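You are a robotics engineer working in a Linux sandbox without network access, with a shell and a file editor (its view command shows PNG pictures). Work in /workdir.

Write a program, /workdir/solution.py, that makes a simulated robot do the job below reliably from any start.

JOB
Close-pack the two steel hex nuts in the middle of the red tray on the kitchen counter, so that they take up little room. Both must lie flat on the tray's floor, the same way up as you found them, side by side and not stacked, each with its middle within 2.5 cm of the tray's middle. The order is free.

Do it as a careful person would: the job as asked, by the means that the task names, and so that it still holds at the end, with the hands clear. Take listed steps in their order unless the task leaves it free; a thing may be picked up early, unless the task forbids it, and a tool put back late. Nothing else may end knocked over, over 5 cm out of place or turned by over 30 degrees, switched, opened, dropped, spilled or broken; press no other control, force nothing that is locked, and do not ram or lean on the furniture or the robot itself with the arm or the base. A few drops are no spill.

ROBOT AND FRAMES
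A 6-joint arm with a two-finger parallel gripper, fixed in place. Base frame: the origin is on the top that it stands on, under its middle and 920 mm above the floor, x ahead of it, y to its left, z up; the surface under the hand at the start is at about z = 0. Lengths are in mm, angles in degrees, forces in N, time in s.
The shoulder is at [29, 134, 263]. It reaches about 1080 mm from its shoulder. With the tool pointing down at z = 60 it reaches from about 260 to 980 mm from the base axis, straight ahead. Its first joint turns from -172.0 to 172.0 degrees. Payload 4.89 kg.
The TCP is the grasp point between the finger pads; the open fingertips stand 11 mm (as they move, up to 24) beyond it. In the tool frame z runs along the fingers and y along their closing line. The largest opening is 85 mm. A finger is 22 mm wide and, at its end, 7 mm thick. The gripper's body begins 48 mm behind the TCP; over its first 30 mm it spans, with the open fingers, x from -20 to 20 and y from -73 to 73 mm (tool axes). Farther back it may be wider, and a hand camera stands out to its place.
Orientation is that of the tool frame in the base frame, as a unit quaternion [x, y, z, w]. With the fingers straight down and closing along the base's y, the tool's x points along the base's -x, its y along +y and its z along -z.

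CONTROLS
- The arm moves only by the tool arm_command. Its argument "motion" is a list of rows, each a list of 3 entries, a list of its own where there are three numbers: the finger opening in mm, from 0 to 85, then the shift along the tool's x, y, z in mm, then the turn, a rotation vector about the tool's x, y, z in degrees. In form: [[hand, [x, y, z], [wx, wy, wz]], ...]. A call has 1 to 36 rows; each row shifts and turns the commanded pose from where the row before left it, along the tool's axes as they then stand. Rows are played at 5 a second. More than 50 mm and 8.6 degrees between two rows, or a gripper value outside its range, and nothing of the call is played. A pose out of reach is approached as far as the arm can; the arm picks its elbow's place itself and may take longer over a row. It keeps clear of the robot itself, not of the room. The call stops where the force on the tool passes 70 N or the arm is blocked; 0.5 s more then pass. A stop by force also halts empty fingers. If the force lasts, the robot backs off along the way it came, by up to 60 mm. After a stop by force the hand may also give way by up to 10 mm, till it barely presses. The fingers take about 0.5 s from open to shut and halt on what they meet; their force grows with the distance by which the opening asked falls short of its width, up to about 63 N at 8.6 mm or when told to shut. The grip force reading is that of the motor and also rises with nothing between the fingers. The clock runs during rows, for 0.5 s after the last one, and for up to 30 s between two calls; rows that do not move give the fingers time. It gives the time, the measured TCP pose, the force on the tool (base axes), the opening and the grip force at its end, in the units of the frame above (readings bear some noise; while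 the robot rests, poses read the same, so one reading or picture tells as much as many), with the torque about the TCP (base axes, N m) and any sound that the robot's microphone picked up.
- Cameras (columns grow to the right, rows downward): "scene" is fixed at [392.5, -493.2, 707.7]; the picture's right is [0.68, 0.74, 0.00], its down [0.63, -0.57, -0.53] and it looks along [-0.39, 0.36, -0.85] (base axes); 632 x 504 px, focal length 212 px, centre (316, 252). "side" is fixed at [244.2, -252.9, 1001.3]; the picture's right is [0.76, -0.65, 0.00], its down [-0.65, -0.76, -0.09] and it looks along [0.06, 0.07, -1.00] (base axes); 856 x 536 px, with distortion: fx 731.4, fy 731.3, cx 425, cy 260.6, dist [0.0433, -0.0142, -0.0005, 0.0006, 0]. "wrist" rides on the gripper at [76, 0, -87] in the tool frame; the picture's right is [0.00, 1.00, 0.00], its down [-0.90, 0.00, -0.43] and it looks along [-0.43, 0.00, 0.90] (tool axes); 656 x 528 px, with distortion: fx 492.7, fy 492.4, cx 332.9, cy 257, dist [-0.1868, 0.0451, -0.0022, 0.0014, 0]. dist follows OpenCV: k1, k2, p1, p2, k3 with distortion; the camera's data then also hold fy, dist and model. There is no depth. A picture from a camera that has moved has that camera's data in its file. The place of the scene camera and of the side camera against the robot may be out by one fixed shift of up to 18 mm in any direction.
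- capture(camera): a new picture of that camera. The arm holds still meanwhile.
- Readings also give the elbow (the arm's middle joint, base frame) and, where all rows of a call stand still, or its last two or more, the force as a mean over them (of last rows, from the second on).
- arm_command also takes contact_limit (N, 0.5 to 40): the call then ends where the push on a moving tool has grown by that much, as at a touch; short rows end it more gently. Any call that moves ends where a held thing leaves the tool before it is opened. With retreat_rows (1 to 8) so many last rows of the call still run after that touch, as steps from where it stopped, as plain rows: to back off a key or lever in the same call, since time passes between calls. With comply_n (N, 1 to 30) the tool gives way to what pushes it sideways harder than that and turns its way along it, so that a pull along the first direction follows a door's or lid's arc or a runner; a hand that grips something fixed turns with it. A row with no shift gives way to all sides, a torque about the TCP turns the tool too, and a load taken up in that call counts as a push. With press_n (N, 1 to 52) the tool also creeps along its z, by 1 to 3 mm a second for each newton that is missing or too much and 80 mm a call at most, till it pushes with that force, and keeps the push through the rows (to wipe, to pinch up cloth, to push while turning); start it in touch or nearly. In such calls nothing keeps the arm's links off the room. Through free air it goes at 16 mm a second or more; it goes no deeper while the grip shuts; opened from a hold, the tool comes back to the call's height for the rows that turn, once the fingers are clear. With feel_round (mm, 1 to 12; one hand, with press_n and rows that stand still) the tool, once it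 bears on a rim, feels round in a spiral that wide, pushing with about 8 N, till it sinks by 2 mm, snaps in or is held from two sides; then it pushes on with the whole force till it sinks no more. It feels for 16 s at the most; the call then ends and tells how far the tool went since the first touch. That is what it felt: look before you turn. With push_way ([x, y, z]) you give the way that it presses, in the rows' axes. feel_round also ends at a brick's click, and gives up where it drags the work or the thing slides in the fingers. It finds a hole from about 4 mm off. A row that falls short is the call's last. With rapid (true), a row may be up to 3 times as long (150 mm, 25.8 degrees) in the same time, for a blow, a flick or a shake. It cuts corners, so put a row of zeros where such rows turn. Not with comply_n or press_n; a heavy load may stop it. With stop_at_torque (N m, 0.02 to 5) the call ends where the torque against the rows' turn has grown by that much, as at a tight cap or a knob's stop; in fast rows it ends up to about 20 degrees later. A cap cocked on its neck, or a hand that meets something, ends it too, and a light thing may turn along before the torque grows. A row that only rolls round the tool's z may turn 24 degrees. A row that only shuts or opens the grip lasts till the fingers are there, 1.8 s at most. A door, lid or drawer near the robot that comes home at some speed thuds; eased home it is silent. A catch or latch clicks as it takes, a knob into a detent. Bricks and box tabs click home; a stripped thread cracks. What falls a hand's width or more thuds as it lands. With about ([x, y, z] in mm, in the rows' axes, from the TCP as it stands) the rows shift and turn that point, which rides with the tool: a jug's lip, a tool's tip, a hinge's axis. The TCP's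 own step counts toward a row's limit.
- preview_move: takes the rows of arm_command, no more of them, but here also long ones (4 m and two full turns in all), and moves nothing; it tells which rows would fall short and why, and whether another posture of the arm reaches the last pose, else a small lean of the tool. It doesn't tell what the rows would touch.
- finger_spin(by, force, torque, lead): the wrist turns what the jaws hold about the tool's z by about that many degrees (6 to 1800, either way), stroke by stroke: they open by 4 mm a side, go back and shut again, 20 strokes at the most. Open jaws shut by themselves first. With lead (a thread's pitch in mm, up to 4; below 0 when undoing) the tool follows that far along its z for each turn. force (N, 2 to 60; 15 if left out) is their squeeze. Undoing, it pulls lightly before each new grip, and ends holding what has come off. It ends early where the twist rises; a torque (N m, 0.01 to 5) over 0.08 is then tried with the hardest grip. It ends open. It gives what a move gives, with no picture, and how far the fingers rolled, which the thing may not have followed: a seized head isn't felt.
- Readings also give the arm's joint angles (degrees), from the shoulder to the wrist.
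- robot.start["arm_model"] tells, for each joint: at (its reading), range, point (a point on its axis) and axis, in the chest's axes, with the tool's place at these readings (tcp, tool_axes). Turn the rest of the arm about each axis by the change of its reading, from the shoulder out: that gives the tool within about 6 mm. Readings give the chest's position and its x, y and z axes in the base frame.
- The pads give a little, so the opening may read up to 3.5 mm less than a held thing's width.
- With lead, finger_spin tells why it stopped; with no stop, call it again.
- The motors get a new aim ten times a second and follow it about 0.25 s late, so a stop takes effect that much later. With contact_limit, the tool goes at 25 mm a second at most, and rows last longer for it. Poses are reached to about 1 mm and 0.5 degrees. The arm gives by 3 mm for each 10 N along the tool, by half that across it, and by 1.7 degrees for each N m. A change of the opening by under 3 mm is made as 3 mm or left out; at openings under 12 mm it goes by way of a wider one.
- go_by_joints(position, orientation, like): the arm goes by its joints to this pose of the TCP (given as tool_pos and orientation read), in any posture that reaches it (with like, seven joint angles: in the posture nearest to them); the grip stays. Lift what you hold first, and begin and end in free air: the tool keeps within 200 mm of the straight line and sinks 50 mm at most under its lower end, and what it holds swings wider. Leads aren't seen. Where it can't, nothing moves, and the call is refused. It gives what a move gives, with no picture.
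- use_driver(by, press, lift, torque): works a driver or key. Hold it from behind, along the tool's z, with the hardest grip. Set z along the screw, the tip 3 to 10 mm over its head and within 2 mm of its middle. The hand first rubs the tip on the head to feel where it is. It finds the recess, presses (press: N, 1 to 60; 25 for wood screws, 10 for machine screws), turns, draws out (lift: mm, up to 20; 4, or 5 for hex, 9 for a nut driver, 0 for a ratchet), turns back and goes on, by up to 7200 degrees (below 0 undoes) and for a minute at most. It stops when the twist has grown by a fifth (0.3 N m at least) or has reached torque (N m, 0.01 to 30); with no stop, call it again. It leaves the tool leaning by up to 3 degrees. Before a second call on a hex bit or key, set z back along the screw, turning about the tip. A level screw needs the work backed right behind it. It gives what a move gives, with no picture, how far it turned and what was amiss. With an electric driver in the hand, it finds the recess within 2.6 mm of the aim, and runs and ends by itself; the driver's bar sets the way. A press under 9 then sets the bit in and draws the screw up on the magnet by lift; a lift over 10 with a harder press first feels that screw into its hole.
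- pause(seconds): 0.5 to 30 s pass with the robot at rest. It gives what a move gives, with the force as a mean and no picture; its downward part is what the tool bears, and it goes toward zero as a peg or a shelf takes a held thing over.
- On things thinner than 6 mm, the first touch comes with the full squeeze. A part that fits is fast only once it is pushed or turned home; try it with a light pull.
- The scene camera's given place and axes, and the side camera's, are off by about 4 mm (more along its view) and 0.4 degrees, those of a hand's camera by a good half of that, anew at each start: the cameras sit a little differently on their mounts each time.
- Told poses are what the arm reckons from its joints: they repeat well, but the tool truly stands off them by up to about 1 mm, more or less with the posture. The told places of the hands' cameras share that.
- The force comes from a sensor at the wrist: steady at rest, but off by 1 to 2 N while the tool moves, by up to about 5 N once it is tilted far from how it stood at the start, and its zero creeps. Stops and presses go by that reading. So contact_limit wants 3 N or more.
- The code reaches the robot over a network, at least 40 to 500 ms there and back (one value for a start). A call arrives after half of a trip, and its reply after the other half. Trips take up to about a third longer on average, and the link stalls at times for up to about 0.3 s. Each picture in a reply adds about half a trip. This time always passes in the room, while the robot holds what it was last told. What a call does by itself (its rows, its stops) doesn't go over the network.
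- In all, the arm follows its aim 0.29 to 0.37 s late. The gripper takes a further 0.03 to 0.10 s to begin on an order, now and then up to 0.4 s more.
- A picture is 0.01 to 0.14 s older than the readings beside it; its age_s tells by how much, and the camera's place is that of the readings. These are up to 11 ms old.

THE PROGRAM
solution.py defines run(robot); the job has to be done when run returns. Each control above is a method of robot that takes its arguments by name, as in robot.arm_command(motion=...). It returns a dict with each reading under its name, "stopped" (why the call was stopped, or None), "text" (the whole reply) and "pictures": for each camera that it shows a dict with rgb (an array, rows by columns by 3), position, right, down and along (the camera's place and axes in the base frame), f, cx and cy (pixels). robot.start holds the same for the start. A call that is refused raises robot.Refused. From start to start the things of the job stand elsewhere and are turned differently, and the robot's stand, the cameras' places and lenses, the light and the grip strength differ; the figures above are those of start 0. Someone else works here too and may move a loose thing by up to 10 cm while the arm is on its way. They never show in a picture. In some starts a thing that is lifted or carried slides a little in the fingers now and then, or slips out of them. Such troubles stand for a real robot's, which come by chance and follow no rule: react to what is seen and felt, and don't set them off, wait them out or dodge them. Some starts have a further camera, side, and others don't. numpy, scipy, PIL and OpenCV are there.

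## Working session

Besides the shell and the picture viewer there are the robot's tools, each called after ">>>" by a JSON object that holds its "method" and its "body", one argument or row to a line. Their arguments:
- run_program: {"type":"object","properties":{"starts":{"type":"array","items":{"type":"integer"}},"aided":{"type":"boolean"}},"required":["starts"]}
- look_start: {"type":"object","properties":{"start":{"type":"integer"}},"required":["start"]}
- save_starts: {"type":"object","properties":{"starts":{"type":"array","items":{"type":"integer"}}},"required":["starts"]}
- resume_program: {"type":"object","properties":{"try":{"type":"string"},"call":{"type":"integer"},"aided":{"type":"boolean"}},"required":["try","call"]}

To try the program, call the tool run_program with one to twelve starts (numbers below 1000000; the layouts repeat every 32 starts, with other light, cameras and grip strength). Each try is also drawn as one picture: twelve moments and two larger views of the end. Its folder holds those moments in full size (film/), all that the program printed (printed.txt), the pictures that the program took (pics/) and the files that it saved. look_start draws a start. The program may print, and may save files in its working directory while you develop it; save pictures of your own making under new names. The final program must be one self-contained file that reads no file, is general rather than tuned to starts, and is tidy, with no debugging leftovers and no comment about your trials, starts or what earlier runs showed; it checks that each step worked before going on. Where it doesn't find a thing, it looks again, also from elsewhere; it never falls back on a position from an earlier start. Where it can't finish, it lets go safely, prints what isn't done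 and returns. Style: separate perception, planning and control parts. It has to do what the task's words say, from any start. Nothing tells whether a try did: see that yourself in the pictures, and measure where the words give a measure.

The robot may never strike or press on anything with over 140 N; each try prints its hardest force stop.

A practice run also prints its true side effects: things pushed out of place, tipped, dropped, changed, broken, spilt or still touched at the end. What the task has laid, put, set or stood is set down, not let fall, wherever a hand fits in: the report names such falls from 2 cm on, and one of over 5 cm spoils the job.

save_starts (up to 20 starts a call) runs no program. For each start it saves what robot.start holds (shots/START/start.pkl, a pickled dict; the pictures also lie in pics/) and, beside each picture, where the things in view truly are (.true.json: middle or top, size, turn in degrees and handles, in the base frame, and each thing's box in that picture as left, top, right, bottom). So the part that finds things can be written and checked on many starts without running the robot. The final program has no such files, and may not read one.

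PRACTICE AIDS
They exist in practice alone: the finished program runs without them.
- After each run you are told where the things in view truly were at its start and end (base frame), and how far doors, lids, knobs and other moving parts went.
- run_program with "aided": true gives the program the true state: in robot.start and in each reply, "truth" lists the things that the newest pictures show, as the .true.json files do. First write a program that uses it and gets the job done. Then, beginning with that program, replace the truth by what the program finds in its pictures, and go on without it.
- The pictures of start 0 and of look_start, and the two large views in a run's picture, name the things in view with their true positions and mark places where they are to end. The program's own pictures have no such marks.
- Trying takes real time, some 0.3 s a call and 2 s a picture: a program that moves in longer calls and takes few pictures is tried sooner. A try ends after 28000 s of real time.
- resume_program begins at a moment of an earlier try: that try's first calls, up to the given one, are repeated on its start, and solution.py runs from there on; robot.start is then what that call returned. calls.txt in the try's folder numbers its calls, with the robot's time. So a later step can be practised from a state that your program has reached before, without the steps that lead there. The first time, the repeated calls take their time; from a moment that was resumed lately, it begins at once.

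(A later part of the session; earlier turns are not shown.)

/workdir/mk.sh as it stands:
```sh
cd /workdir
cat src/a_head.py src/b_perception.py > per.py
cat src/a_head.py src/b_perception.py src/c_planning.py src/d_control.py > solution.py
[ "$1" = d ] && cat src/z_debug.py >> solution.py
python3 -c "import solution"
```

>>> {"method": "run_program", "body": {
  "starts": [33,34,35,36,37,39,40,41,42,43,44,45]
}}

```text
start 33: the program ran to its end; ended at 76 s after 55 calls; force stops 0; side effects: none; picture: runs/020_start33/film.png
truly, at the start (base frame, mm): axle nut middle [489.0, -260.0, 8.0], turned 15.0 degrees; glass tray top [529.0, -340.0, 4.0], turned 90.0 degrees; axle nut middle [489.0, -420.0, 8.0], turned 45.0 degrees; glass tray middle [529.0, -340.0, 9.0], turned 90.0 degrees; juice jug middle [737.0, -390.0, 95.0], turned 60.0 degrees; serving spoon middle [856.0, -357.0, 163.0], turned -112.0 degrees; clear tub middle [749.0, -570.0, 63.0], turned 20.0 degrees; wooden paddle middle [899.0, -416.0, 141.0], turned 0.0 degrees; cleaning cloth middle [551.0, -627.0, 1.0], its own corners [[463.0, -723.0, 3.0], [658.0, -695.0, 1.0], [637.0, -538.0, 1.0], [443.0, -565.0, 1.0]], 100% lying open; plate middle [884.0, -172.0, 359.0], turned 0.0 degrees; plastic bowl middle [854.0, -100.0, 159.0], turned 0.0 degrees; utensil crock middle [899.0, -379.0, 80.0], turned 0.0 degrees; plate middle [884.0, -141.0, 359.0], turned 0.0 degrees; serving spoon middle [942.0, -358.0, 179.0], turned 112.0 degrees; plate middle [884.0, -110.0, 359.0], turned 0.0 degrees; plate middle [884.0, -79.0, 359.0], turned 0.0 degrees
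truly, at the end (base frame, mm): axle nut middle [528.0, -348.0, 8.0], turned 30.0 degrees; glass tray top [529.0, -340.0, 4.0], turned 90.0 degrees; axle nut middle [527.0, -329.0, 8.0], turned 30.0 degrees; glass tray middle [529.0, -340.0, 9.0], turned 90.0 degrees; juice jug middle [737.0, -390.0, 95.0], turned 60.0 degrees; serving spoon middle [856.0, -357.0, 163.0], turned -112.0 degrees; cleaning cloth middle [551.0, -627.0, 1.0], its own corners [[463.0, -723.0, 3.0], [658.0, -695.0, 1.0], [637.0, -538.0, 1.0], [443.0, -565.0, 1.0]], 100% lying open; clear tub middle [749.0, -570.0, 63.0], turned 20.0 degrees; plate middle [884.0, -172.0, 359.0], turned 0.0 degrees
Done: the nuts lie flat to flat, 10 and 9 mm from the tray's middle.

start 34: the program ran to its end; ended at 104 s after 61 calls; force stops 0; side effects: none; picture: runs/020_start34/film.png
truly, at the start (base frame, mm): axle nut middle [390.0, -260.0, 8.0], turned 15.0 degrees; glass tray top [430.0, -340.0, 4.0], turned 90.0 degrees; axle nut middle [390.0, -420.0, 8.0], turned 45.0 degrees; cleaning cloth middle [452.0, -627.0, 1.0], its own corners [[364.0, -723.0, 3.0], [559.0, -695.0, 1.0], [538.0, -538.0, 1.0], [344.0, -565.0, 1.0]], 100% lying open; glass tray middle [430.0, -340.0, 9.0], turned 90.0 degrees; clear tub middle [650.0, -570.0, 63.0], turned 20.0 degrees
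truly, at the end (base frame, mm): axle nut middle [428.0, -350.0, 8.0], turned 30.0 degrees; glass tray top [430.0, -340.0, 4.0], turned 90.0 degrees; axle nut middle [428.0, -331.0, 8.0], turned 30.0 degrees; glass tray middle [430.0, -340.0, 9.0], turned 90.0 degrees; juice jug middle [638.0, -390.0, 95.0], turned 60.0 degrees; cleaning cloth middle [452.0, -627.0, 1.0], its own corners [[364.0, -723.0, 3.0], [559.0, -695.0, 1.0], [538.0, -538.0, 1.0], [344.0, -565.0, 1.0]], 100% lying open; clear tub middle [650.0, -570.0, 63.0], turned 20.0 degrees
Looking again: a nut is no longer where it was.
Done: the nuts lie flat to flat, 10 and 9 mm from the tray's middle.

start 35: the program ran to its end; ended at 121 s after 82 calls; force stops 0; side effects: none; picture: runs/020_start35/film.png
truly, at the start (base frame, mm): axle nut middle [440.0, -260.0, 8.0], turned 15.0 degrees; glass tray top [480.0, -340.0, 4.0], turned 90.0 degrees; axle nut middle [440.0, -420.0, 8.0], turned 45.0 degrees; glass tray middle [480.0, -340.0, 9.0], turned 90.0 degrees; juice jug middle [688.0, -390.0, 95.0], turned 60.0 degrees; serving spoon middle [807.0, -358.0, 163.0], turned -113.0 degrees; plastic bowl middle [805.0, -100.0, 159.0], turned 0.0 degrees
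truly, at the end (base frame, mm): axle nut middle [480.0, -348.0, 8.0], turned 30.0 degrees; glass tray top [480.0, -340.0, 4.0], turned 90.0 degrees; axle nut middle [482.0, -329.0, 8.0], turned 30.0 degrees; glass tray middle [480.0, -340.0, 9.0], turned 90.0 degrees; juice jug middle [688.0, -390.0, 95.0], turned 60.0 degrees; serving spoon middle [807.0, -358.0, 163.0], turned -113.0 degrees; cleaning cloth middle [502.0, -627.0, 1.0], its own corners [[414.0, -723.0, 3.0], [609.0, -695.0, 1.0], [588.0, -538.0, 1.0], [394.0, -565.0, 1.0]], 100% lying open; clear tub middle [700.0, -570.0, 63.0], turned 20.0 degrees
Looking again: a nut is no longer where it was.
Looking again: the fingers didn't close on the nut's flats.
Looking again: the fingers didn't close on the nut's flats.
Done: the nuts lie flat to flat, 8 and 11 mm from the tray's middle.

start 36: the program ran to its end; ended at 107 s after 65 calls; force stops 0; side effects: none; picture: runs/020_start36/film.png
truly, at the start (base frame, mm): axle nut middle [489.0, -260.0, 8.0], turned 15.0 degrees; glass tray top [529.0, -340.0, 4.0], turned 90.0 degrees; axle nut middle [489.0, -420.0, 8.0], turned 45.0 degrees; plastic bowl middle [854.0, -100.0, 159.0], turned 0.0 degrees; plate middle [884.0, -79.0, 359.0], turned 0.0 degrees; plate middle [884.0, -110.0, 359.0], turned 0.0 degrees; plastic bowl middle [854.0, 70.0, 164.0], turned 0.0 degrees; plate middle [884.0, -48.0, 359.0], turned 0.0 degrees; plate middle [884.0, -141.0, 359.0], turned 0.0 degrees; plate middle [884.0, -17.0, 359.0], turned 0.0 degrees; plate middle [884.0, -172.0, 359.0], turned 0.0 degrees; plate middle [884.0, 14.0, 359.0], turned 0.0 degrees; plate middle [884.0, 45.0, 359.0], turned 0.0 degrees; glass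 tray middle [529.0, -340.0, 9.0], turned 90.0 degrees; plate middle [884.0, 76.0, 359.0], turned 0.0 degrees; juice jug middle [737.0, -390.0, 95.0], turned 60.0 degrees
truly, at the end (base frame, mm): axle nut middle [527.0, -349.0, 8.0], turned -30.0 degrees; glass tray top [529.0, -340.0, 4.0], turned 90.0 degrees; axle nut middle [528.0, -330.0, 8.0], turned 30.0 degrees; glass tray middle [529.0, -340.0, 9.0], turned 90.0 degrees; juice jug middle [737.0, -390.0, 95.0], turned 60.0 degrees; serving spoon middle [856.0, -357.0, 163.0], turned -112.0 degrees; cleaning cloth middle [551.0, -627.0, 1.0], its own corners [[463.0, -723.0, 3.0], [658.0, -695.0, 1.0], [637.0, -538.0, 1.0], [443.0, -565.0, 1.0]], 100% lying open; clear tub middle [749.0, -570.0, 63.0], turned 20.0 degrees
Looking again: the nut isn't between the fingers.
Done: the nuts lie flat to flat, 9 and 10 mm from the tray's middle.

start 37: the program ran to its end; ended at 221 s after 125 calls; force stops 0; side effects: none; picture: runs/020_start37/film.png
truly, at the start (base frame, mm): axle nut middle [390.0, -260.0, 8.0], turned 15.0 degrees; glass tray top [430.0, -340.0, 4.0], turned 90.0 degrees; axle nut middle [390.0, -420.0, 8.0], turned 45.0 degrees; juice jug middle [638.0, -390.0, 95.0], turned 60.0 degrees; glass tray middle [430.0, -340.0, 9.0], turned 90.0 degrees; serving spoon middle [757.0, -358.0, 163.0], turned -113.0 degrees; plate middle [785.0, -173.0, 359.0], turned 0.0 degrees; plastic bowl middle [755.0, -100.0, 159.0], turned 0.0 degrees; plate middle [785.0, -142.0, 359.0], turned 0.0 degrees; plate middle [785.0, -111.0, 359.0], turned 0.0 degrees; wooden paddle middle [801.0, -416.0, 141.0], turned 0.0 degrees; plate middle [785.0, -80.0, 359.0],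 turned 0.0 degrees; serving spoon middle [844.0, -358.0, 179.0], turned 112.0 degrees; utensil crock middle [800.0, -380.0, 80.0], turned 0.0 degrees; plate middle [785.0, -49.0, 359.0], turned 0.0 degrees; clear tub middle [650.0, -570.0, 63.0], turned 20.0 degrees
truly, at the end (base frame, mm): axle nut middle [428.0, -350.0, 8.0], turned 30.0 degrees; glass tray top [430.0, -340.0, 4.0], turned 90.0 degrees; axle nut middle [428.0, -331.0, 8.0], turned -30.0 degrees; glass tray middle [430.0, -340.0, 9.0], turned 90.0 degrees; juice jug middle [638.0, -390.0, 95.0], turned 60.0 degrees; serving spoon middle [757.0, -358.0, 163.0], turned -113.0 degrees; cleaning cloth middle [452.0, -627.0, 1.0], its own corners [[364.0, -723.0, 3.0], [559.0, -695.0, 1.0], [538.0, -538.0, 1.0], [344.0, -565.0, 1.0]], 100% lying open; clear tub middle [650.0, -570.0, 63.0], turned 20.0 degrees
Looking again: the nut isn't between the fingers.
Looking again: the fingers didn't close on the nut's flats.
Looking again: the fingers didn't close on the nut's flats.
Looking again: the fingers didn't close on the nut's flats.
Looking again: the fingers didn't close on the nut's flats.
Done: the nuts lie flat to flat, 9 and 11 mm from the tray's middle.

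start 39: the program ran to its end; ended at 92 s after 56 calls; force stops 0; side effects: none; picture: runs/020_start39/film.png
truly, at the start (base frame, mm): axle nut middle [490.0, -260.0, 8.0], turned 15.0 degrees; glass tray top [530.0, -340.0, 4.0], turned 90.0 degrees; axle nut middle [490.0, -420.0, 8.0], turned 45.0 degrees; cleaning cloth middle [552.0, -627.0, 1.0], its own corners [[464.0, -723.0, 3.0], [659.0, -695.0, 1.0], [638.0, -538.0, 1.0], [444.0, -566.0, 1.0]], 100% lying open; glass tray middle [530.0, -340.0, 9.0], turned 90.0 degrees
truly, at the end (base frame, mm): axle nut middle [531.0, -349.0, 8.0], turned 30.0 degrees; glass tray top [530.0, -340.0, 4.0], turned 90.0 degrees; axle nut middle [530.0, -330.0, 8.0], turned 30.0 degrees; glass tray middle [530.0, -340.0, 9.0], turned 90.0 degrees; juice jug middle [738.0, -391.0, 95.0], turned 60.0 degrees; serving spoon middle [857.0, -358.0, 163.0], turned -113.0 degrees; cleaning cloth middle [552.0, -627.0, 1.0], its own corners [[464.0, -723.0, 3.0], [659.0, -695.0, 1.0], [638.0, -538.0, 1.0], [444.0, -566.0, 1.0]], 100% lying open; clear tub middle [750.0, -570.0, 63.0], turned 20.0 degrees
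Done: the nuts lie flat to flat, 10 and 9 mm from the tray's middle.

start 40: the program ran to its end; ended at 79 s after 55 calls; force stops 0; side effects: none; picture: runs/020_start40/film.png
truly, at the start (base frame, mm): axle nut middle [390.0, -260.0, 8.0], turned 15.0 degrees; glass tray top [430.0, -340.0, 4.0], turned 90.0 degrees; axle nut middle [390.0, -420.0, 8.0], turned 45.0 degrees; juice jug middle [638.0, -390.0, 95.0], turned 60.0 degrees; glass tray middle [430.0, -340.0, 9.0], turned 90.0 degrees; serving spoon middle [757.0, -358.0, 163.0], turned -113.0 degrees; plate middle [785.0, -173.0, 359.0], turned 0.0 degrees; wooden paddle middle [801.0, -416.0, 141.0], turned 0.0 degrees; clear tub middle [650.0, -570.0, 63.0], turned 20.0 degrees; plate middle [785.0, -142.0, 359.0], turned 0.0 degrees; plate middle [785.0, -111.0, 359.0], turned 0.0 degrees; plastic bowl middle [755.0, -100.0, 159.0], turned 0.0 degrees; serving spoon middle [844.0, -358.0, 179.0], turned 112.0 degrees; cleaning cloth middle [452.0, -627.0, 1.0], its own corners [[364.0, -723.0, 3.0], [559.0, -695.0, 1.0], [538.0, -538.0, 1.0], [344.0, -565.0, 1.0]], 100% lying open; utensil crock middle [800.0, -380.0, 80.0], turned 0.0 degrees; plate middle [785.0, -80.0, 359.0], turned 0.0 degrees
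truly, at the end (base frame, mm): axle nut middle [430.0, -350.0, 8.0], turned 30.0 degrees; glass tray top [430.0, -340.0, 4.0], turned 90.0 degrees; axle nut middle [431.0, -331.0, 8.0], turned 30.0 degrees; glass tray middle [430.0, -340.0, 9.0], turned 90.0 degrees; juice jug middle [638.0, -390.0, 95.0], turned 60.0 degrees; serving spoon middle [757.0, -358.0, 163.0], turned -113.0 degrees; cleaning cloth middle [452.0, -627.0, 1.0], its own corners [[364.0, -723.0, 3.0], [559.0, -695.0, 1.0], [538.0, -538.0, 1.0], [344.0, -565.0, 1.0]], 100% lying open; clear tub middle [650.0, -570.0, 63.0], turned 20.0 degrees; plate middle [785.0, -173.0, 359.0], turned 0.0 degrees
Done: the nuts lie flat to flat, 11 and 9 mm from the tray's middle.

start 41: the program ran to its end; ended at 84 s after 56 calls; force stops 0; side effects: none; picture: runs/020_start41/film.png
truly, at the start (base frame, mm): axle nut middle [440.0, -260.0, 8.0], turned 15.0 degrees; glass tray top [480.0, -340.0, 4.0], turned 90.0 degrees; axle nut middle [440.0, -420.0, 8.0], turned 45.0 degrees; plastic bowl middle [805.0, 70.0, 164.0], turned 0.0 degrees; plate middle [835.0, 13.0, 359.0], turned 0.0 degrees; plate middle [835.0, -18.0, 359.0], turned 0.0 degrees; plate middle [835.0, 44.0, 359.0], turned 0.0 degrees; plate middle [835.0, -49.0, 359.0], turned 0.0 degrees; plastic bowl middle [805.0, -100.0, 159.0], turned 0.0 degrees; plate middle [835.0, 75.0, 359.0], turned 0.0 degrees; plate middle [835.0, -80.0, 359.0], turned 0.0 degrees; plate middle [835.0, 106.0, 359.0], turned 0.0 degrees; plate middle [835.0, -111.0, 359.0], turned 0.0 degrees; plate middle [835.0, -142.0, 359.0], turned 0.0 degrees; plastic bowl middle [805.0, 215.0, 154.0], turned 0.0 degrees; plate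 middle [835.0, -173.0, 359.0], turned 0.0 degrees
truly, at the end (base frame, mm): axle nut middle [478.0, -349.0, 8.0], turned 30.0 degrees; glass tray top [480.0, -340.0, 4.0], turned 90.0 degrees; axle nut middle [479.0, -330.0, 8.0], turned 30.0 degrees; glass tray middle [480.0, -340.0, 9.0], turned 90.0 degrees; juice jug middle [688.0, -390.0, 95.0], turned 60.0 degrees; serving spoon middle [807.0, -358.0, 163.0], turned -113.0 degrees; cleaning cloth middle [502.0, -627.0, 1.0], its own corners [[414.0, -723.0, 3.0], [609.0, -695.0, 1.0], [588.0, -538.0, 1.0], [394.0, -565.0, 1.0]], 100% lying open; clear tub middle [700.0, -570.0, 63.0], turned 20.0 degrees; plate middle [835.0, -173.0, 359.0], turned 0.0 degrees
Done: the nuts lie flat to flat, 10 and 10 mm from the tray's middle.

start 42: the program ran to its end; ended at 78 s after 55 calls; force stops 0; side effects: none; picture: runs/020_start42/film.png
truly, at the start (base frame, mm): axle nut middle [390.0, -260.0, 8.0], turned 15.0 degrees; glass tray top [430.0, -340.0, 4.0], turned 90.0 degrees; axle nut middle [390.0, -420.0, 8.0], turned 45.0 degrees; glass tray middle [430.0, -340.0, 9.0], turned 90.0 degrees; juice jug middle [638.0, -390.0, 95.0], turned 60.0 degrees; cleaning cloth middle [452.0, -627.0, 1.0], its own corners [[364.0, -723.0, 3.0], [559.0, -695.0, 1.0], [538.0, -538.0, 1.0], [344.0, -565.0, 1.0]], 100% lying open; clear tub middle [650.0, -570.0, 63.0], turned 20.0 degrees; serving spoon middle [757.0, -358.0, 163.0], turned -113.0 degrees; wooden paddle middle [801.0, -416.0, 141.0], turned 0.0 degrees; utensil crock middle [800.0, -380.0, 80.0], turned 0.0 degrees
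truly, at the end (base frame, mm): axle nut middle [430.0, -350.0, 8.0], turned 30.0 degrees; glass tray top [430.0, -340.0, 4.0], turned 90.0 degrees; axle nut middle [430.0, -331.0, 8.0], turned 30.0 degrees; glass tray middle [430.0, -340.0, 9.0], turned 90.0 degrees; juice jug middle [638.0, -390.0, 95.0], turned 60.0 degrees; serving spoon middle [757.0, -358.0, 163.0], turned -113.0 degrees; cleaning cloth middle [452.0, -627.0, 1.0], its own corners [[364.0, -723.0, 3.0], [559.0, -695.0, 1.0], [538.0, -538.0, 1.0], [344.0, -565.0, 1.0]], 100% lying open; clear tub middle [650.0, -570.0, 63.0], turned 20.0 degrees; plate middle [785.0, -173.0, 359.0], turned 0.0 degrees
Done: the nuts lie flat to flat, 9 and 10 mm from the tray's middle.

start 43: the program ran to its end; ended at 110 s after 61 calls; force stops 0; side effects: none; picture: runs/020_start43/film.png
truly, at the start (base frame, mm): axle nut middle [440.0, -260.0, 8.0], turned 15.0 degrees; glass tray top [480.0, -340.0, 4.0], turned 90.0 degrees; axle nut middle [440.0, -420.0, 8.0], turned 45.0 degrees; plastic bowl middle [805.0, -100.0, 159.0], turned 0.0 degrees; plastic bowl middle [805.0, 70.0, 164.0], turned 0.0 degrees; plate middle [835.0, -49.0, 359.0], turned 0.0 degrees; spice jar middle [338.0, 315.0, 365.0], turned 25.0 degrees; plate middle [835.0, -18.0, 359.0], turned 0.0 degrees; plate middle [835.0, -80.0, 359.0], turned 0.0 degrees; plate middle [835.0, 13.0, 359.0], turned 0.0 degrees; plate middle [835.0, -111.0, 359.0], turned 0.0 degrees; plate middle [835.0, 44.0, 359.0], turned 0.0 degrees; plate middle [835.0, -142.0, 359.0], turned 0.0 degrees; plate middle [835.0, 75.0, 359.0], turned 0.0 degrees; glass tray middle [480.0, -340.0, 9.0], turned 90.0 degrees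; plate middle [835.0, -173.0, 359.0], turned 0.0 degrees
truly, at the end (base frame, mm): axle nut middle [479.0, -349.0, 8.0], turned 30.0 degrees; glass tray top [480.0, -340.0, 4.0], turned 90.0 degrees; axle nut middle [479.0, -330.0, 8.0], turned 30.0 degrees; glass tray middle [480.0, -340.0, 9.0], turned 90.0 degrees; juice jug middle [688.0, -390.0, 95.0], turned 60.0 degrees; serving spoon middle [807.0, -358.0, 163.0], turned -113.0 degrees; cleaning cloth middle [502.0, -627.0, 1.0], its own corners [[414.0, -723.0, 3.0], [609.0, -695.0, 1.0], [588.0, -538.0, 1.0], [394.0, -565.0, 1.0]], 100% lying open; clear tub middle [700.0, -570.0, 63.0], turned 20.0 degrees
Looking again: a nut is no longer where it was.
Done: the nuts lie flat to flat, 10 and 9 mm from the tray's middle.

start 44: the program ran to its end; ended at 91 s after 60 calls; force stops 0; side effects: none; picture: runs/020_start44/film.png
truly, at the start (base frame, mm): axle nut middle [390.0, -260.0, 8.0], turned 15.0 degrees; glass tray top [430.0, -340.0, 4.0], turned 90.0 degrees; axle nut middle [390.0, -420.0, 8.0], turned 45.0 degrees; plastic bowl middle [755.0, -100.0, 159.0], turned 0.0 degrees; plate middle [785.0, -142.0, 359.0], turned 0.0 degrees; plate middle [785.0, -111.0, 359.0], turned 0.0 degrees; plate middle [785.0, -173.0, 359.0], turned 0.0 degrees; plate middle [785.0, -80.0, 359.0], turned 0.0 degrees; plate middle [785.0, -49.0, 359.0], turned 0.0 degrees; plastic bowl middle [755.0, 70.0, 164.0], turned 0.0 degrees; juice jug middle [638.0, -390.0, 95.0], turned 60.0 degrees; serving spoon middle [757.0, -358.0, 163.0], turned -113.0 degrees; glass tray middle [430.0, -340.0, 9.0], turned 90.0 degrees; plate middle [785.0, 75.0, 359.0], turned 0.0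 degrees; plate middle [785.0, 106.0, 359.0], turned 0.0 degrees; serving spoon middle [844.0, -358.0, 179.0], turned 112.0 degrees
truly, at the end (base frame, mm): axle nut middle [431.0, -349.0, 8.0], turned 30.0 degrees; glass tray top [430.0, -340.0, 4.0], turned 90.0 degrees; axle nut middle [429.0, -330.0, 8.0], turned 30.0 degrees; glass tray middle [430.0, -340.0, 9.0], turned 90.0 degrees; juice jug middle [638.0, -390.0, 95.0], turned 60.0 degrees; serving spoon middle [757.0, -358.0, 163.0], turned -113.0 degrees; cleaning cloth middle [452.0, -627.0, 1.0], its own corners [[364.0, -723.0, 3.0], [559.0, -695.0, 1.0], [538.0, -538.0, 1.0], [344.0, -565.0, 1.0]], 100% lying open; clear tub middle [650.0, -570.0, 63.0], turned 20.0 degrees; plate middle [785.0, -173.0, 359.0], turned 0.0 degrees
Looking again: a nut is no longer where it was.
Done: the nuts lie flat to flat, 10 and 9 mm from the tray's middle.

start 45: the program ran to its end; ended at 102 s after 55 calls; force stops 0; side effects: none; picture: runs/020_start45/film.png
truly, at the start (base frame, mm): axle nut middle [440.0, -260.0, 8.0], turned 15.0 degrees; glass tray top [480.0, -340.0, 4.0], turned 90.0 degrees; axle nut middle [440.0, -420.0, 8.0], turned 45.0 degrees; cleaning cloth middle [502.0, -627.0, 1.0], its own corners [[414.0, -723.0, 3.0], [609.0, -695.0, 1.0], [588.0, -538.0, 1.0], [394.0, -565.0, 1.0]], 100% lying open; glass tray middle [480.0, -340.0, 9.0], turned 90.0 degrees; clear tub middle [700.0, -570.0, 63.0], turned 20.0 degrees; juice jug middle [688.0, -390.0, 95.0], turned 60.0 degrees
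truly, at the end (base frame, mm): axle nut middle [479.0, -349.0, 8.0], turned 30.0 degrees; glass tray top [480.0, -340.0, 4.0], turned 90.0 degrees; axle nut middle [479.0, -330.0, 8.0], turned 30.0 degrees; glass tray middle [480.0, -340.0, 9.0], turned 90.0 degrees; juice jug middle [688.0, -390.0, 95.0], turned 60.0 degrees; serving spoon middle [807.0, -358.0, 163.0], turned -113.0 degrees; cleaning cloth middle [502.0, -627.0, 1.0], its own corners [[414.0, -723.0, 3.0], [609.0, -695.0, 1.0], [588.0, -538.0, 1.0], [394.0, -565.0, 1.0]], 100% lying open; clear tub middle [700.0, -570.0, 63.0], turned 20.0 degrees; plate middle [835.0, -173.0, 359.0], turned 0.0 degrees
Done: the nuts lie flat to flat, 10 and 9 mm from the tray's middle.
```

View /workdir/start0/pics/000_scene.png

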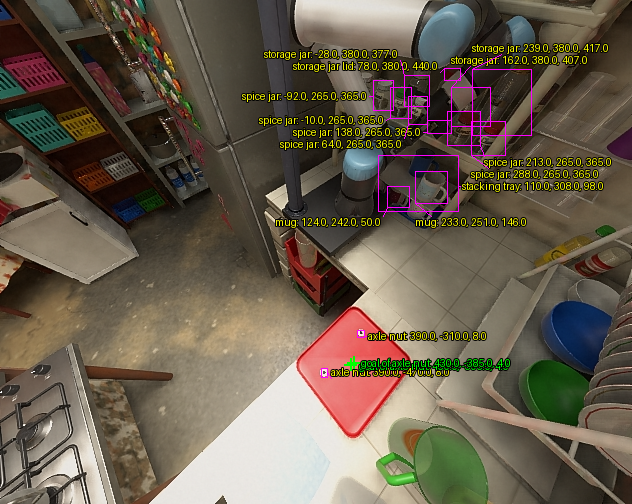

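```bash
cd /workdir && ls runs/020_start37 runs/020_start37/pics | head -80; cut -c1-260 runs/020_start37/calls.txt | head -130
```

```text
runs/020_start37:
calls.txt
film
film.png
pics
printed.txt
solution.py

runs/020_start37/pics:
000_scene.json
000_scene.png
000_side.json
000_side.png
000_wrist.json
000_wrist.png
002_wrist.json
002_wrist.png
005_wrist.json
005_wrist.png
007_wrist.json
007_wrist.png
010_wrist.json
010_wrist.png
012_wrist.json
012_wrist.png
015_wrist.json
015_wrist.png
017_wrist.json
017_wrist.png
022_wrist.json
022_wrist.png
026_wrist.json
026_wrist.png
029_wrist.json
029_wrist.png
034_wrist.json
034_wrist.png
039_wrist.json
039_wrist.png
047_wrist.json
047_wrist.png
049_wrist.json
049_wrist.png
054_wrist.json
054_wrist.png
061_wrist.json
061_wrist.png
063_wrist.json
063_wrist.png
068_wrist.json
068_wrist.png
075_wrist.json
075_wrist.png
077_wrist.json
077_wrist.png
082_wrist.json
082_wrist.png
089_wrist.json
089_wrist.png
091_wrist.json
091_wrist.png
096_wrist.json
096_wrist.png
102_wrist.json
102_wrist.png
104_wrist.json
104_wrist.png
109_wrist.json
109_wrist.png
114_wrist.json
114_wrist.png
122_wrist.json
122_wrist.png
125_wrist.json
125_wrist.png
129_wrist.json
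129_wrist.png
134_wrist.json
134_wrist.png
141_wrist.json
1 2.1 s arm_command
2 2.5 s capture
3 5.9 s arm_command
4 6.2 s capture
5 8.6 s arm_command
6 8.9 s capture
7 11.0 s arm_command
8 11.3 s capture
9 13.7 s arm_command
10 14.0 s capture
11 17.0 s arm_command
12 17.3 s capture
13 20.7 s arm_command
14 21.0 s capture
15 23.0 s arm_command
16 26.2 s arm_command
17 27.6 s arm_command
18 27.9 s capture
19 30.1 s arm_command
20 32.9 s arm_command
21 33.2 s capture
22 36.6 s arm_command
23 36.9 s capture
24 38.9 s arm_command
25 42.1 s arm_command
26 43.4 s arm_command
27 43.8 s capture
28 46.5 s arm_command
29 48.1 s arm_command
30 50.3 s arm_command
31 50.6 s capture
32 52.2 s arm_command
33 54.9 s arm_command
34 56.4 s arm_command
35 58.4 s arm_command
36 61.1 s arm_command
37 61.5 s capture
38 65.0 s arm_command
39 65.4 s capture
40 67.4 s arm_command
41 70.5 s arm_command
42 71.9 s arm_command
43 72.2 s capture
44 74.8 s arm_command
45 76.4 s arm_command
46 78.3 s arm_command
47 81.1 s arm_command
48 81.4 s capture
49 85.1 s arm_command
50 85.4 s capture
51 87.4 s arm_command
52 90.5 s arm_command
53 91.8 s arm_command
54 92.2 s capture
55 95.1 s arm_command
56 96.7 s arm_command
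57 98.7 s arm_command
58 101.4 s arm_command
59 101.8 s capture
60 105.2 s arm_command
61 105.5 s capture
62 107.5 s arm_command
63 110.8 s arm_command
64 112.2 s arm_command
65 112.5 s capture
66 115.1 s arm_command
67 116.7 s arm_command
68 118.7 s arm_command
69 121.4 s arm_command
70 121.7 s capture
71 125.3 s arm_command
72 125.6 s capture
73 127.6 s arm_command
74 130.6 s arm_command
75 132.0 s arm_command
76 132.3 s capture
77 134.7 s arm_command
78 136.3 s arm_command
79 138.2 s arm_command
80 141.0 s arm_command
81 141.3 s capture
82 144.8 s arm_command
83 145.1 s capture
84 147.1 s arm_command
85 150.2 s arm_command
86 151.5 s arm_command
87 151.9 s capture
88 155.3 s arm_command
89 156.8 s arm_command
90 159.2 s arm_command
91 159.5 s capture
92 161.2 s arm_command
93 162.5 s arm_command
94 165.1 s arm_command
95 166.7 s arm_command
96 168.7 s arm_command
97 171.4 s arm_command
98 171.8 s capture
99 175.3 s arm_command
100 175.6 s capture
101 177.6 s arm_command
102 180.6 s arm_command
103 182.0 s arm_command
104 182.3 s capture
105 185.1 s arm_command
106 186.7 s arm_command
107 189.3 s arm_command
108 189.6 s capture
109 191.2 s arm_command
110 193.9 s arm_command
111 195.4 s arm_command
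112 197.4 s arm_command
113 200.3 s arm_command
114 200.6 s capture
115 204.0 s arm_command
116 204.3 s capture
117 206.3 s arm_command
118 208.3 s arm_command
119 210.7 s arm_command
120 212.1 s arm_command
121 214.0 s arm_command
122 215.6 s arm_command
123 217.5 s arm_command
124 220.3 s arm_command
125 220.6 s capture
```

View /workdir/runs/020_start37/film.png

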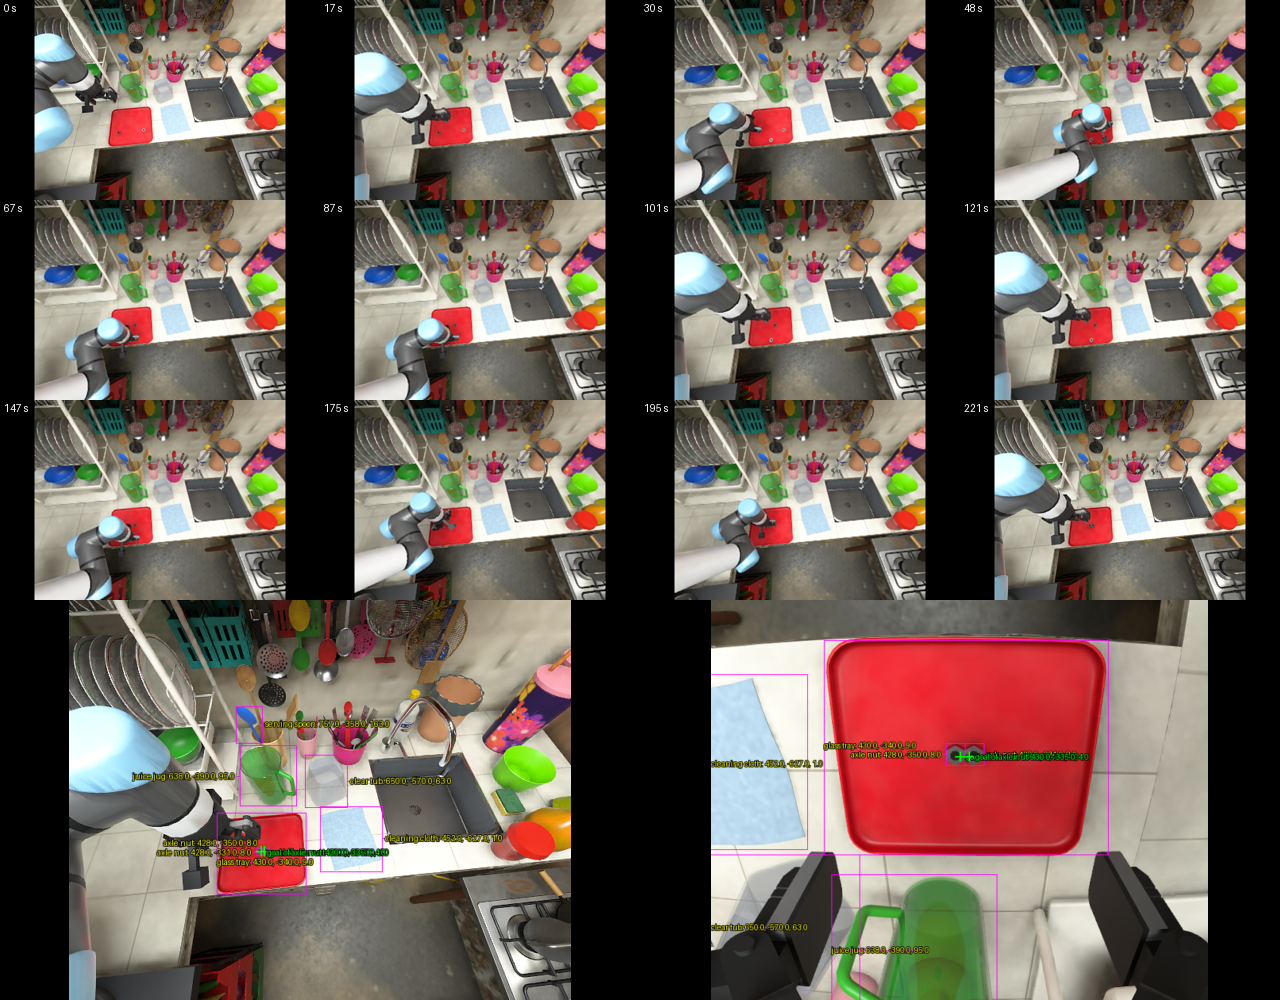

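```bash
cd /workdir && cp solution.py sol_v2.py && cat src/z_debug.py && cat mont.py && sh mk.sh d
```

```text
# DEBUG
_play = Arm.play
def _p(self, rows, **k):
    ok = _play(self, rows, **k); l = self.reading
    with open('trace.txt', 'a') as f:
        f.write(f"{l['t']} n{len(rows)} {l['tool_pos']} F{l['force']} w{l['gripper_width']} g{l['finger_force']} j{l['joint angles']} {l['stopped']} {[x for x in l['text'].splitlines() if 'leant' in x or 'sound' in x or 'heard' in x] or ''}\n")
    return ok
Arm.play = _p
_fn = find_nuts
def find_nuts(*a):
    r = _fn(*a)
    with open('trace.txt', 'a') as f:
        f.write("  NUTS " + " ".join(f"{np.round(n.centre,1)} {n.yaw:.1f} s{n.score:.2f};" for n in r) + "\n")
    return r
_ft = find_trays
def find_trays(*a):
    r = _ft(*a)
    with open('trace.txt', 'a') as f:
        f.write("  TRAY " + " ".join(f"{np.round(n.centre,1)} {n.yaw:.1f} {np.round(n.sides)} m{n.misfit:.2f};" for n in r[:2]) + "\n")
    return r
_cal = Job.calibrate
def _c(self, nut):
    _cal(self, nut)
    with open('trace.txt', 'a') as f: f.write(f"  CAL {np.round(self.arm.camera_shift,1)}\n")
Job.calibrate = _c
import cv2,numpy as np,sys
def mont(files,out,cols=4,w=480,labels=None):
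    ims=[]
    for i,f in enumerate(files):
        im=cv2.imread(f) if isinstance(f,str) else f
        im=cv2.resize(im,(w,int(w*im.shape[0]/im.shape[1])),interpolation=cv2.INTER_AREA if w<im.shape[1] else cv2.INTER_CUBIC)
        cv2.putText(im,str(labels[i]) if labels else (f if isinstance(f,str) else str(i)),(3,14),0,0.45,(0,255,255),1)
        ims.append(im)
    h=max(i.shape[0] for i in ims)
    ims=[np.pad(i,((0,h-i.shape[0]),(0,0),(0,0))) for i in ims]
    while len(ims)%cols: ims.append(np.zeros_like(ims[0]))
    cv2.imwrite(out,np.vstack([np.hstack(ims[i:i+cols]) for i in range(0,len(ims),cols)]))
if __name__=='__main__':
    mont(sys.argv[4:],sys.argv[1],int(sys.argv[2]),int(sys.argv[3]))
```

>>> {"method": "run_program", "body": {
  "starts": [35,37]
}}

```text
start 35: the program ran to its end; ended at 81 s after 55 calls; force stops 0; side effects: none; picture: runs/021_start35/film.png
truly, at the start (base frame, mm): axle nut middle [440.0, -260.0, 8.0], turned 15.0 degrees; glass tray top [480.0, -340.0, 4.0], turned 90.0 degrees; axle nut middle [440.0, -420.0, 8.0], turned 45.0 degrees; glass tray middle [480.0, -340.0, 9.0], turned 90.0 degrees; juice jug middle [688.0, -390.0, 95.0], turned 60.0 degrees; serving spoon middle [807.0, -358.0, 163.0], turned -113.0 degrees; plastic bowl middle [805.0, -100.0, 159.0], turned 0.0 degrees
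truly, at the end (base frame, mm): axle nut middle [478.0, -349.0, 8.0], turned 30.0 degrees; glass tray top [480.0, -340.0, 4.0], turned 90.0 degrees; axle nut middle [478.0, -330.0, 8.0], turned 30.0 degrees; glass tray middle [480.0, -340.0, 9.0], turned 90.0 degrees; juice jug middle [688.0, -390.0, 95.0], turned 60.0 degrees; serving spoon middle [807.0, -358.0, 163.0], turned -113.0 degrees; cleaning cloth middle [502.0, -627.0, 1.0], its own corners [[414.0, -723.0, 3.0], [609.0, -695.0, 1.0], [588.0, -538.0, 1.0], [394.0, -565.0, 1.0]], 100% lying open; clear tub middle [700.0, -570.0, 63.0], turned 20.0 degrees
Done: the nuts lie flat to flat, 10 and 9 mm from the tray's middle.

start 37: the program ran to its end; ended at 95 s after 55 calls; force stops 0; side effects: none; picture: runs/021_start37/film.png
truly, at the start (base frame, mm): axle nut middle [390.0, -260.0, 8.0], turned 15.0 degrees; glass tray top [430.0, -340.0, 4.0], turned 90.0 degrees; axle nut middle [390.0, -420.0, 8.0], turned 45.0 degrees; juice jug middle [638.0, -390.0, 95.0], turned 60.0 degrees; glass tray middle [430.0, -340.0, 9.0], turned 90.0 degrees; serving spoon middle [757.0, -358.0, 163.0], turned -113.0 degrees; plate middle [785.0, -173.0, 359.0], turned 0.0 degrees; plastic bowl middle [755.0, -100.0, 159.0], turned 0.0 degrees; plate middle [785.0, -142.0, 359.0], turned 0.0 degrees; plate middle [785.0, -111.0, 359.0], turned 0.0 degrees; wooden paddle middle [801.0, -416.0, 141.0], turned 0.0 degrees; plate middle [785.0, -80.0, 359.0], turned 0.0 degrees; serving spoon middle [844.0, -358.0, 179.0], turned 112.0 degrees; utensil crock middle [800.0, -380.0, 80.0], turned 0.0 degrees; plate middle [785.0, -49.0, 359.0], turned 0.0 degrees; clear tub middle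 [650.0, -570.0, 63.0], turned 20.0 degrees
truly, at the end (base frame, mm): axle nut middle [428.0, -351.0, 8.0], turned 30.0 degrees; glass tray top [430.0, -340.0, 4.0], turned 90.0 degrees; axle nut middle [427.0, -332.0, 8.0], turned 30.0 degrees; glass tray middle [430.0, -340.0, 9.0], turned 90.0 degrees; juice jug middle [638.0, -390.0, 95.0], turned 60.0 degrees; serving spoon middle [757.0, -358.0, 163.0], turned -113.0 degrees; cleaning cloth middle [452.0, -627.0, 1.0], its own corners [[364.0, -723.0, 3.0], [559.0, -695.0, 1.0], [538.0, -538.0, 1.0], [344.0, -565.0, 1.0]], 100% lying open; clear tub middle [650.0, -570.0, 63.0], turned 20.0 degrees
Done: the nuts lie flat to flat, 11 and 9 mm from the tray's middle.
```

```bash
cd /workdir && cat runs/021_start37/trace.txt | cut -c1-200 | sed -n 18,50p; cat > solution.py <<'E'
def run(robot):
    print(robot.start["text"])
    r = robot.capture(camera="wrist")
    print(r["gripper_width"], r["finger_force"])
    r = robot.pause(seconds=1)
    print(r["gripper_width"], r["finger_force"])
E
python3 mont.py m.png 3 560 runs/020_start37/pics/0{49,54,61,63,68,82}_wrist.png
```

```text
21.3 n9 [387.7, -260.1, 79.7] F[0.3, 0.4, 0.4] w37.4 g0.1 j[-57.0, 16.2, 0.0, 136.5, 152.3, 90.1, -41.7] None 
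  NUTS [ 389.2 -260.7] 14.8 s0.50;
23.6 n4 [389.1, -261.3, 44.7] F[-0.2, 0.2, 0.4] w37.4 g0.0 j[-57.0, 22.7, 0.0, 137.5, 160.4, 90.0, -41.7] None 
26.8 n13 [389.4, -261.1, 26.2] F[0.4, 0.1, 0.8] w37.4 g0.5 j[-57.0, 26.2, 0.0, 137.5, 164.0, 90.0, -41.7] stopped in row 12: the force on the tool changed by as much as was asked; the commanded pose n
28.2 n2 [389.1, -261.3, 28.9] F[-0.2, -0.1, -0.1] w37.4 g0.0 j[-57.0, 25.7, 0.0, 137.6, 163.5, 90.0, -41.7] None 
  NUTS [ 390. -261.] 15.0 s0.51;
30.9 n5 [389.2, -261.3, 28.9] F[-0.3, -0.2, 0.1] w19.1 g25.2 j[-57.0, 25.7, 0.0, 137.6, 163.5, 90.0, -41.7] None 
32.5 n3 [389.1, -261.2, 42.1] F[-0.2, 0.4, -1.1] w19.1 g24.7 j[-57.0, 23.2, 0.0, 137.4, 160.9, 90.0, -41.7] None 
34.6 n6 [427.2, -318.7, 42.1] F[0.1, 0.0, -0.3] w19.1 g24.9 j[-56.9, 28.0, 0.0, 126.6, 154.5, 90.0, -57.1] None 
  NUTS [ 427.8 -319.4] -29.4 s0.44;
  NUTS 
36.6 n2 [426.9, -318.7, 42.0] F[-0.1, 0.0, -0.1] w19.1 g24.9 j[-57.0, 28.0, 0.0, 126.6, 154.5, 90.0, -57.1] None 
39.2 n11 [426.9, -318.7, 29.0] F[0.6, 0.0, 0.5] w19.1 g25.2 j[-57.0, 30.0, 0.0, 126.7, 156.6, 90.0, -57.1] stopped in row 9: the force on the tool changed by as much as was asked; the commanded pose n
40.8 n2 [426.9, -318.7, 29.0] F[0.3, 0.1, -0.3] w25.2 g0.1 j[-57.0, 30.0, 0.0, 126.7, 156.6, 90.0, -57.1] None 
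42.8 n5 [426.9, -318.8, 79.6] F[-0.1, 0.6, -0.6] w25.2 g0.0 j[-57.0, 22.5, 0.0, 126.0, 148.4, 90.0, -57.1] None 
45.5 n9 [371.2, -340.5, 290.0] F[-0.2, 0.2, -0.4] w85.3 g0.1 j[-64.4, -2.4, 0.0, 115.7, 113.2, 90.0, -64.6] None 
  TRAY [ 427. -340.] 0.0 [241. 270.] m0.00;
  NUTS [ 388.3 -420.8] -14.7 s0.46; [ 425.5 -319. ] -29.7 s0.44;
49.5 n9 [389.1, -421.5, 78.8] F[0.1, 0.2, 0.4] w38.5 g0.0 j[-66.7, 26.9, 0.0, 117.9, 144.7, 89.7, -81.6] None 
  NUTS [ 389.1 -420.6] -15.3 s0.50;
51.8 n4 [388.8, -420.4, 44.8] F[0.4, 0.8, 0.0] w38.5 g0.0 j[-66.5, 31.2, 0.0, 119.0, 150.5, 90.0, -81.4] None 
55.0 n14 [388.7, -420.4, 26.0] F[0.0, 0.3, 1.4] w38.5 g0.0 j[-66.5, 33.8, 0.0, 119.0, 153.0, 90.0, -81.4] stopped in row 12: the force on the tool changed by as much as was asked; the commanded pose n
56.4 n2 [388.6, -420.5, 29.0] F[0.0, 0.5, 0.0] w38.5 g0.0 j[-66.5, 33.4, 0.0, 119.1, 152.7, 90.0, -81.4] None 
  NUTS [ 389.6 -420.8] -14.8 s0.51;
59.1 n5 [388.7, -420.5, 28.9] F[0.1, 0.6, 0.3] w19.1 g24.4 j[-66.5, 33.4, 0.0, 119.0, 152.7, 90.0, -81.4] None 
60.7 n3 [388.7, -420.4, 41.6] F[-0.3, 0.0, -0.9] w19.1 g24.6 j[-66.5, 31.7, 0.0, 119.0, 150.9, 90.0, -81.4] None 
62.9 n6 [425.3, -361.7, 42.2] F[-0.6, -0.4, -0.2] w19.1 g24.8 j[-59.8, 30.1, 0.0, 122.0, 152.1, 90.0, -60.0] None 
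  NUTS [ 426.3 -362.4] -29.8 s0.44;
  NUTS [ 427.1 -319.1] -29.6 s0.50;
64.9 n2 [426.2, -361.8, 41.9] F[-0.5, -0.3, 0.0] w19.1 g25.1 j[-59.7, 30.2, 0.0, 121.9, 152.0, 90.0, -59.4] None 
67.5 n11 [426.2, -361.9, 29.0] F[0.2, 0.5, 0.8] w18.7 g25.0 j[-59.7, 32.0, 0.0, 122.0, 154.0, 90.0, -59.4] stopped in row 9: the force on the tool changed by as much as was asked; the commanded pose n
69.1 n2 [426.1, -361.8, 29.0] F[0.2, 0.2, -0.2] w25.2 g0.0 j[-59.7, 32.0, 0.0, 122.0, 154.0, 90.0, -59.4] None 
71.0 n5 [426.2, -361.7, 79.8] F[-0.2, 0.1, -0.2] w25.2 g0.0 j[-59.7, 25.0, 0.0, 121.3, 146.3, 90.0, -59.4] None 
```

>>> {"method": "resume_program", "body": {
  "try": "020_start37",
  "call": 44
}}

```text
start 37: the program crashed; ended at 75 s after 1 calls; force stops 0; side effects: axle nut is still touched; picture: runs/022_start37/film.png
truly, at the start (base frame, mm): axle nut middle [390.0, -260.0, 8.0], turned 15.0 degrees; glass tray top [430.0, -340.0, 4.0], turned 90.0 degrees; axle nut middle [390.0, -420.0, 8.0], turned 45.0 degrees; juice jug middle [638.0, -390.0, 95.0], turned 60.0 degrees; glass tray middle [430.0, -340.0, 9.0], turned 90.0 degrees; serving spoon middle [757.0, -358.0, 163.0], turned -113.0 degrees; plate middle [785.0, -173.0, 359.0], turned 0.0 degrees; plastic bowl middle [755.0, -100.0, 159.0], turned 0.0 degrees; plate middle [785.0, -142.0, 359.0], turned 0.0 degrees; plate middle [785.0, -111.0, 359.0], turned 0.0 degrees; wooden paddle middle [801.0, -416.0, 141.0], turned 0.0 degrees; plate middle [785.0, -80.0, 359.0], turned 0.0 degrees; serving spoon middle [844.0, -358.0, 179.0], turned 112.0 degrees; utensil crock middle [800.0, -380.0, 80.0], turned 0.0 degrees; plate middle [785.0, -49.0, 359.0], turned 0.0 degrees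; clear tub middle [650.0, -570.0, 63.0], turned 20.0 degrees
truly, at the end (base frame, mm): axle nut middle [427.0, -363.0, 8.0], turned 30.0 degrees; glass tray top [430.0, -340.0, 4.0], turned 90.0 degrees; axle nut middle [337.0, -342.0, 8.0], turned 6.0 degrees; glass tray middle [430.0, -340.0, 9.0], turned 90.0 degrees; cleaning cloth middle [452.0, -627.0, 1.0], its own corners [[364.0, -723.0, 3.0], [559.0, -695.0, 1.0], [538.0, -538.0, 1.0], [344.0, -565.0, 1.0]], 100% lying open; juice jug middle [638.0, -390.0, 95.0], turned 60.0 degrees; clear tub middle [650.0, -570.0, 63.0], turned 20.0 degrees; serving spoon middle [757.0, -358.0, 163.0], turned -113.0 degrees
t: 74.8
tool_pos: [336.2, -341.8, 28.9]
orientation: [0.027, 1.0, 0.0, 0.004]
force: [-0.6, 0.2, 0.0]
mean force: [-0.54, 0.26, 0.04]
wrist_torque: [-0.02, -0.07, 0.01]
gripper_width: 21.6
finger_force: 40.5
joint angles: [-69.0, 26.9, 0.0, 134.5, 161.5, 89.6, -65.9]
elbow: [135.0, -177.0, 641.9]
joints allow a turn about the tool's z of: [240.0, -110.0]
chest position: [0.1, -0.0, 263.1]
chest axes: [[1.0, 0.0, 0.0], [0.0, 1.0, 0.0], [0.0, 0.0, 1.0]]
Traceback (most recent call last):
  File "solution.py", line 4, in run
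    print(r["gripper_width"], r["finger_force"])
          ~^^^^^^^^^^^^^^^^^
KeyError: 'gripper_width'
```

View /workdir/m.png

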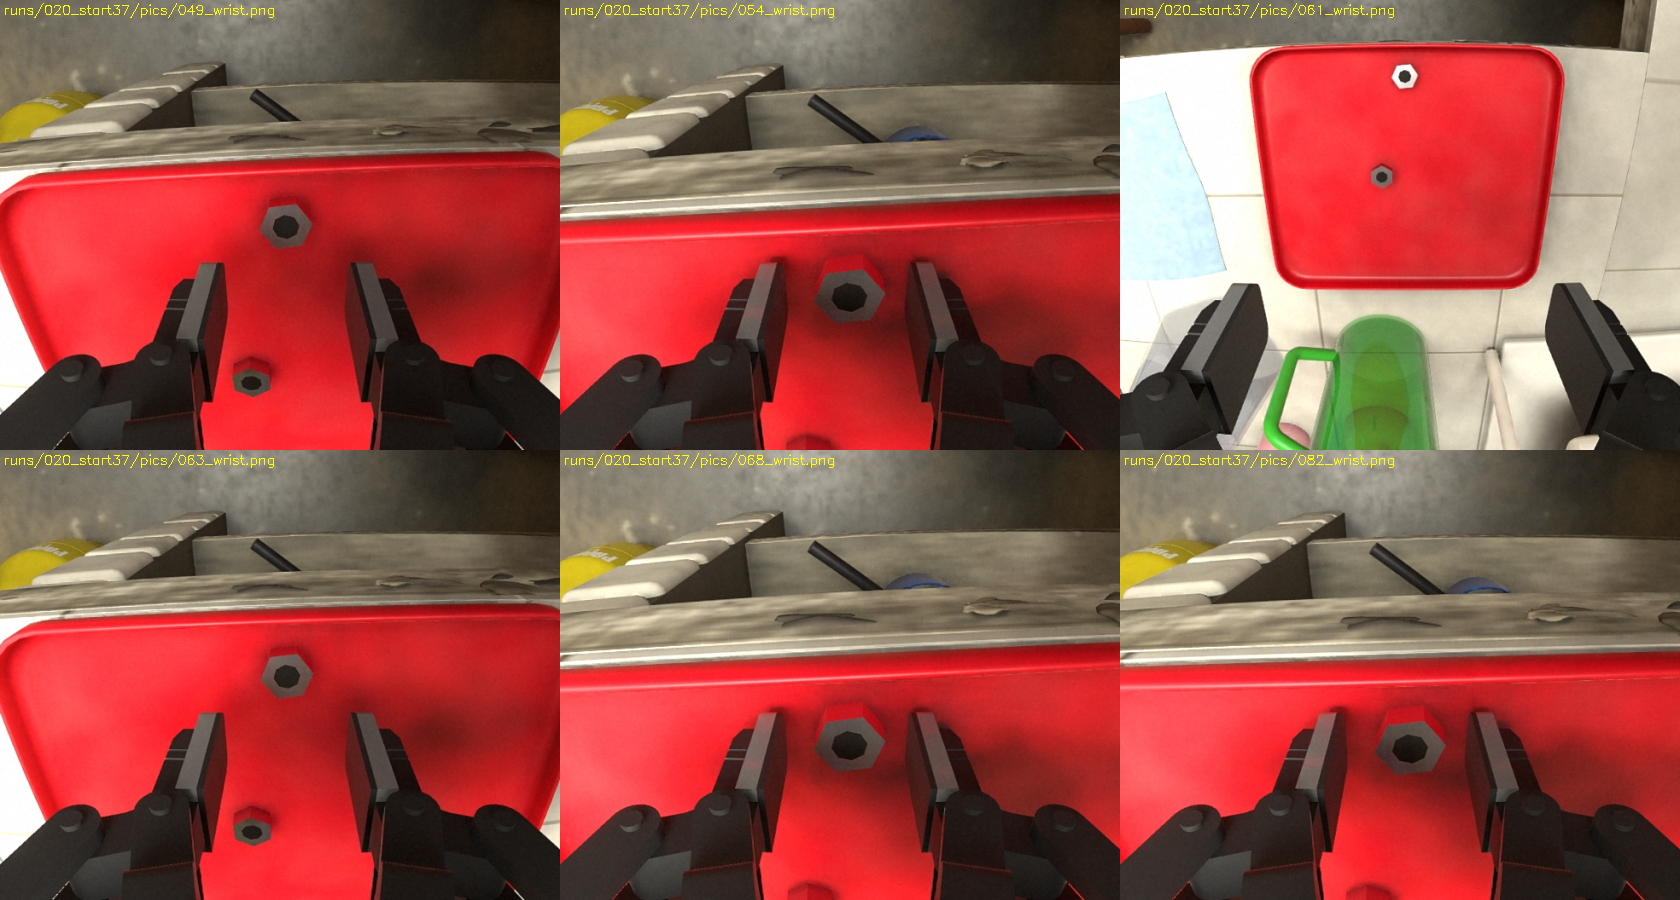

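```bash
cd /workdir && cp sol_v2.py solution.py && ls runs/020_start35/pics/*wrist.png | tr '\n' ' ' && python3 mont.py m.png 5 380 $(ls runs/020_start35/pics/*wrist.png | sed -n 2,21p)
```

```text
runs/020_start35/pics/000_wrist.png runs/020_start35/pics/002_wrist.png runs/020_start35/pics/005_wrist.png runs/020_start35/pics/007_wrist.png runs/020_start35/pics/010_wrist.png runs/020_start35/pics/012_wrist.png runs/020_start35/pics/014_wrist.png runs/020_start35/pics/017_wrist.png runs/020_start35/pics/019_wrist.png runs/020_start35/pics/022_wrist.png runs/020_start35/pics/027_wrist.png runs/020_start35/pics/032_wrist.png runs/020_start35/pics/040_wrist.png runs/020_start35/pics/043_wrist.png runs/020_start35/pics/048_wrist.png runs/020_start35/pics/054_wrist.png runs/020_start35/pics/057_wrist.png runs/020_start35/pics/062_wrist.png runs/020_start35/pics/068_wrist.png runs/020_start35/pics/071_wrist.png runs/020_start35/pics/076_wrist.png runs/020_start35/pics/081_wrist.png runs/020_start35/pics/088_wrist.png runs/020_start35/pics/091_wrist.png runs/020_start35/pics/102_wrist.png 
```

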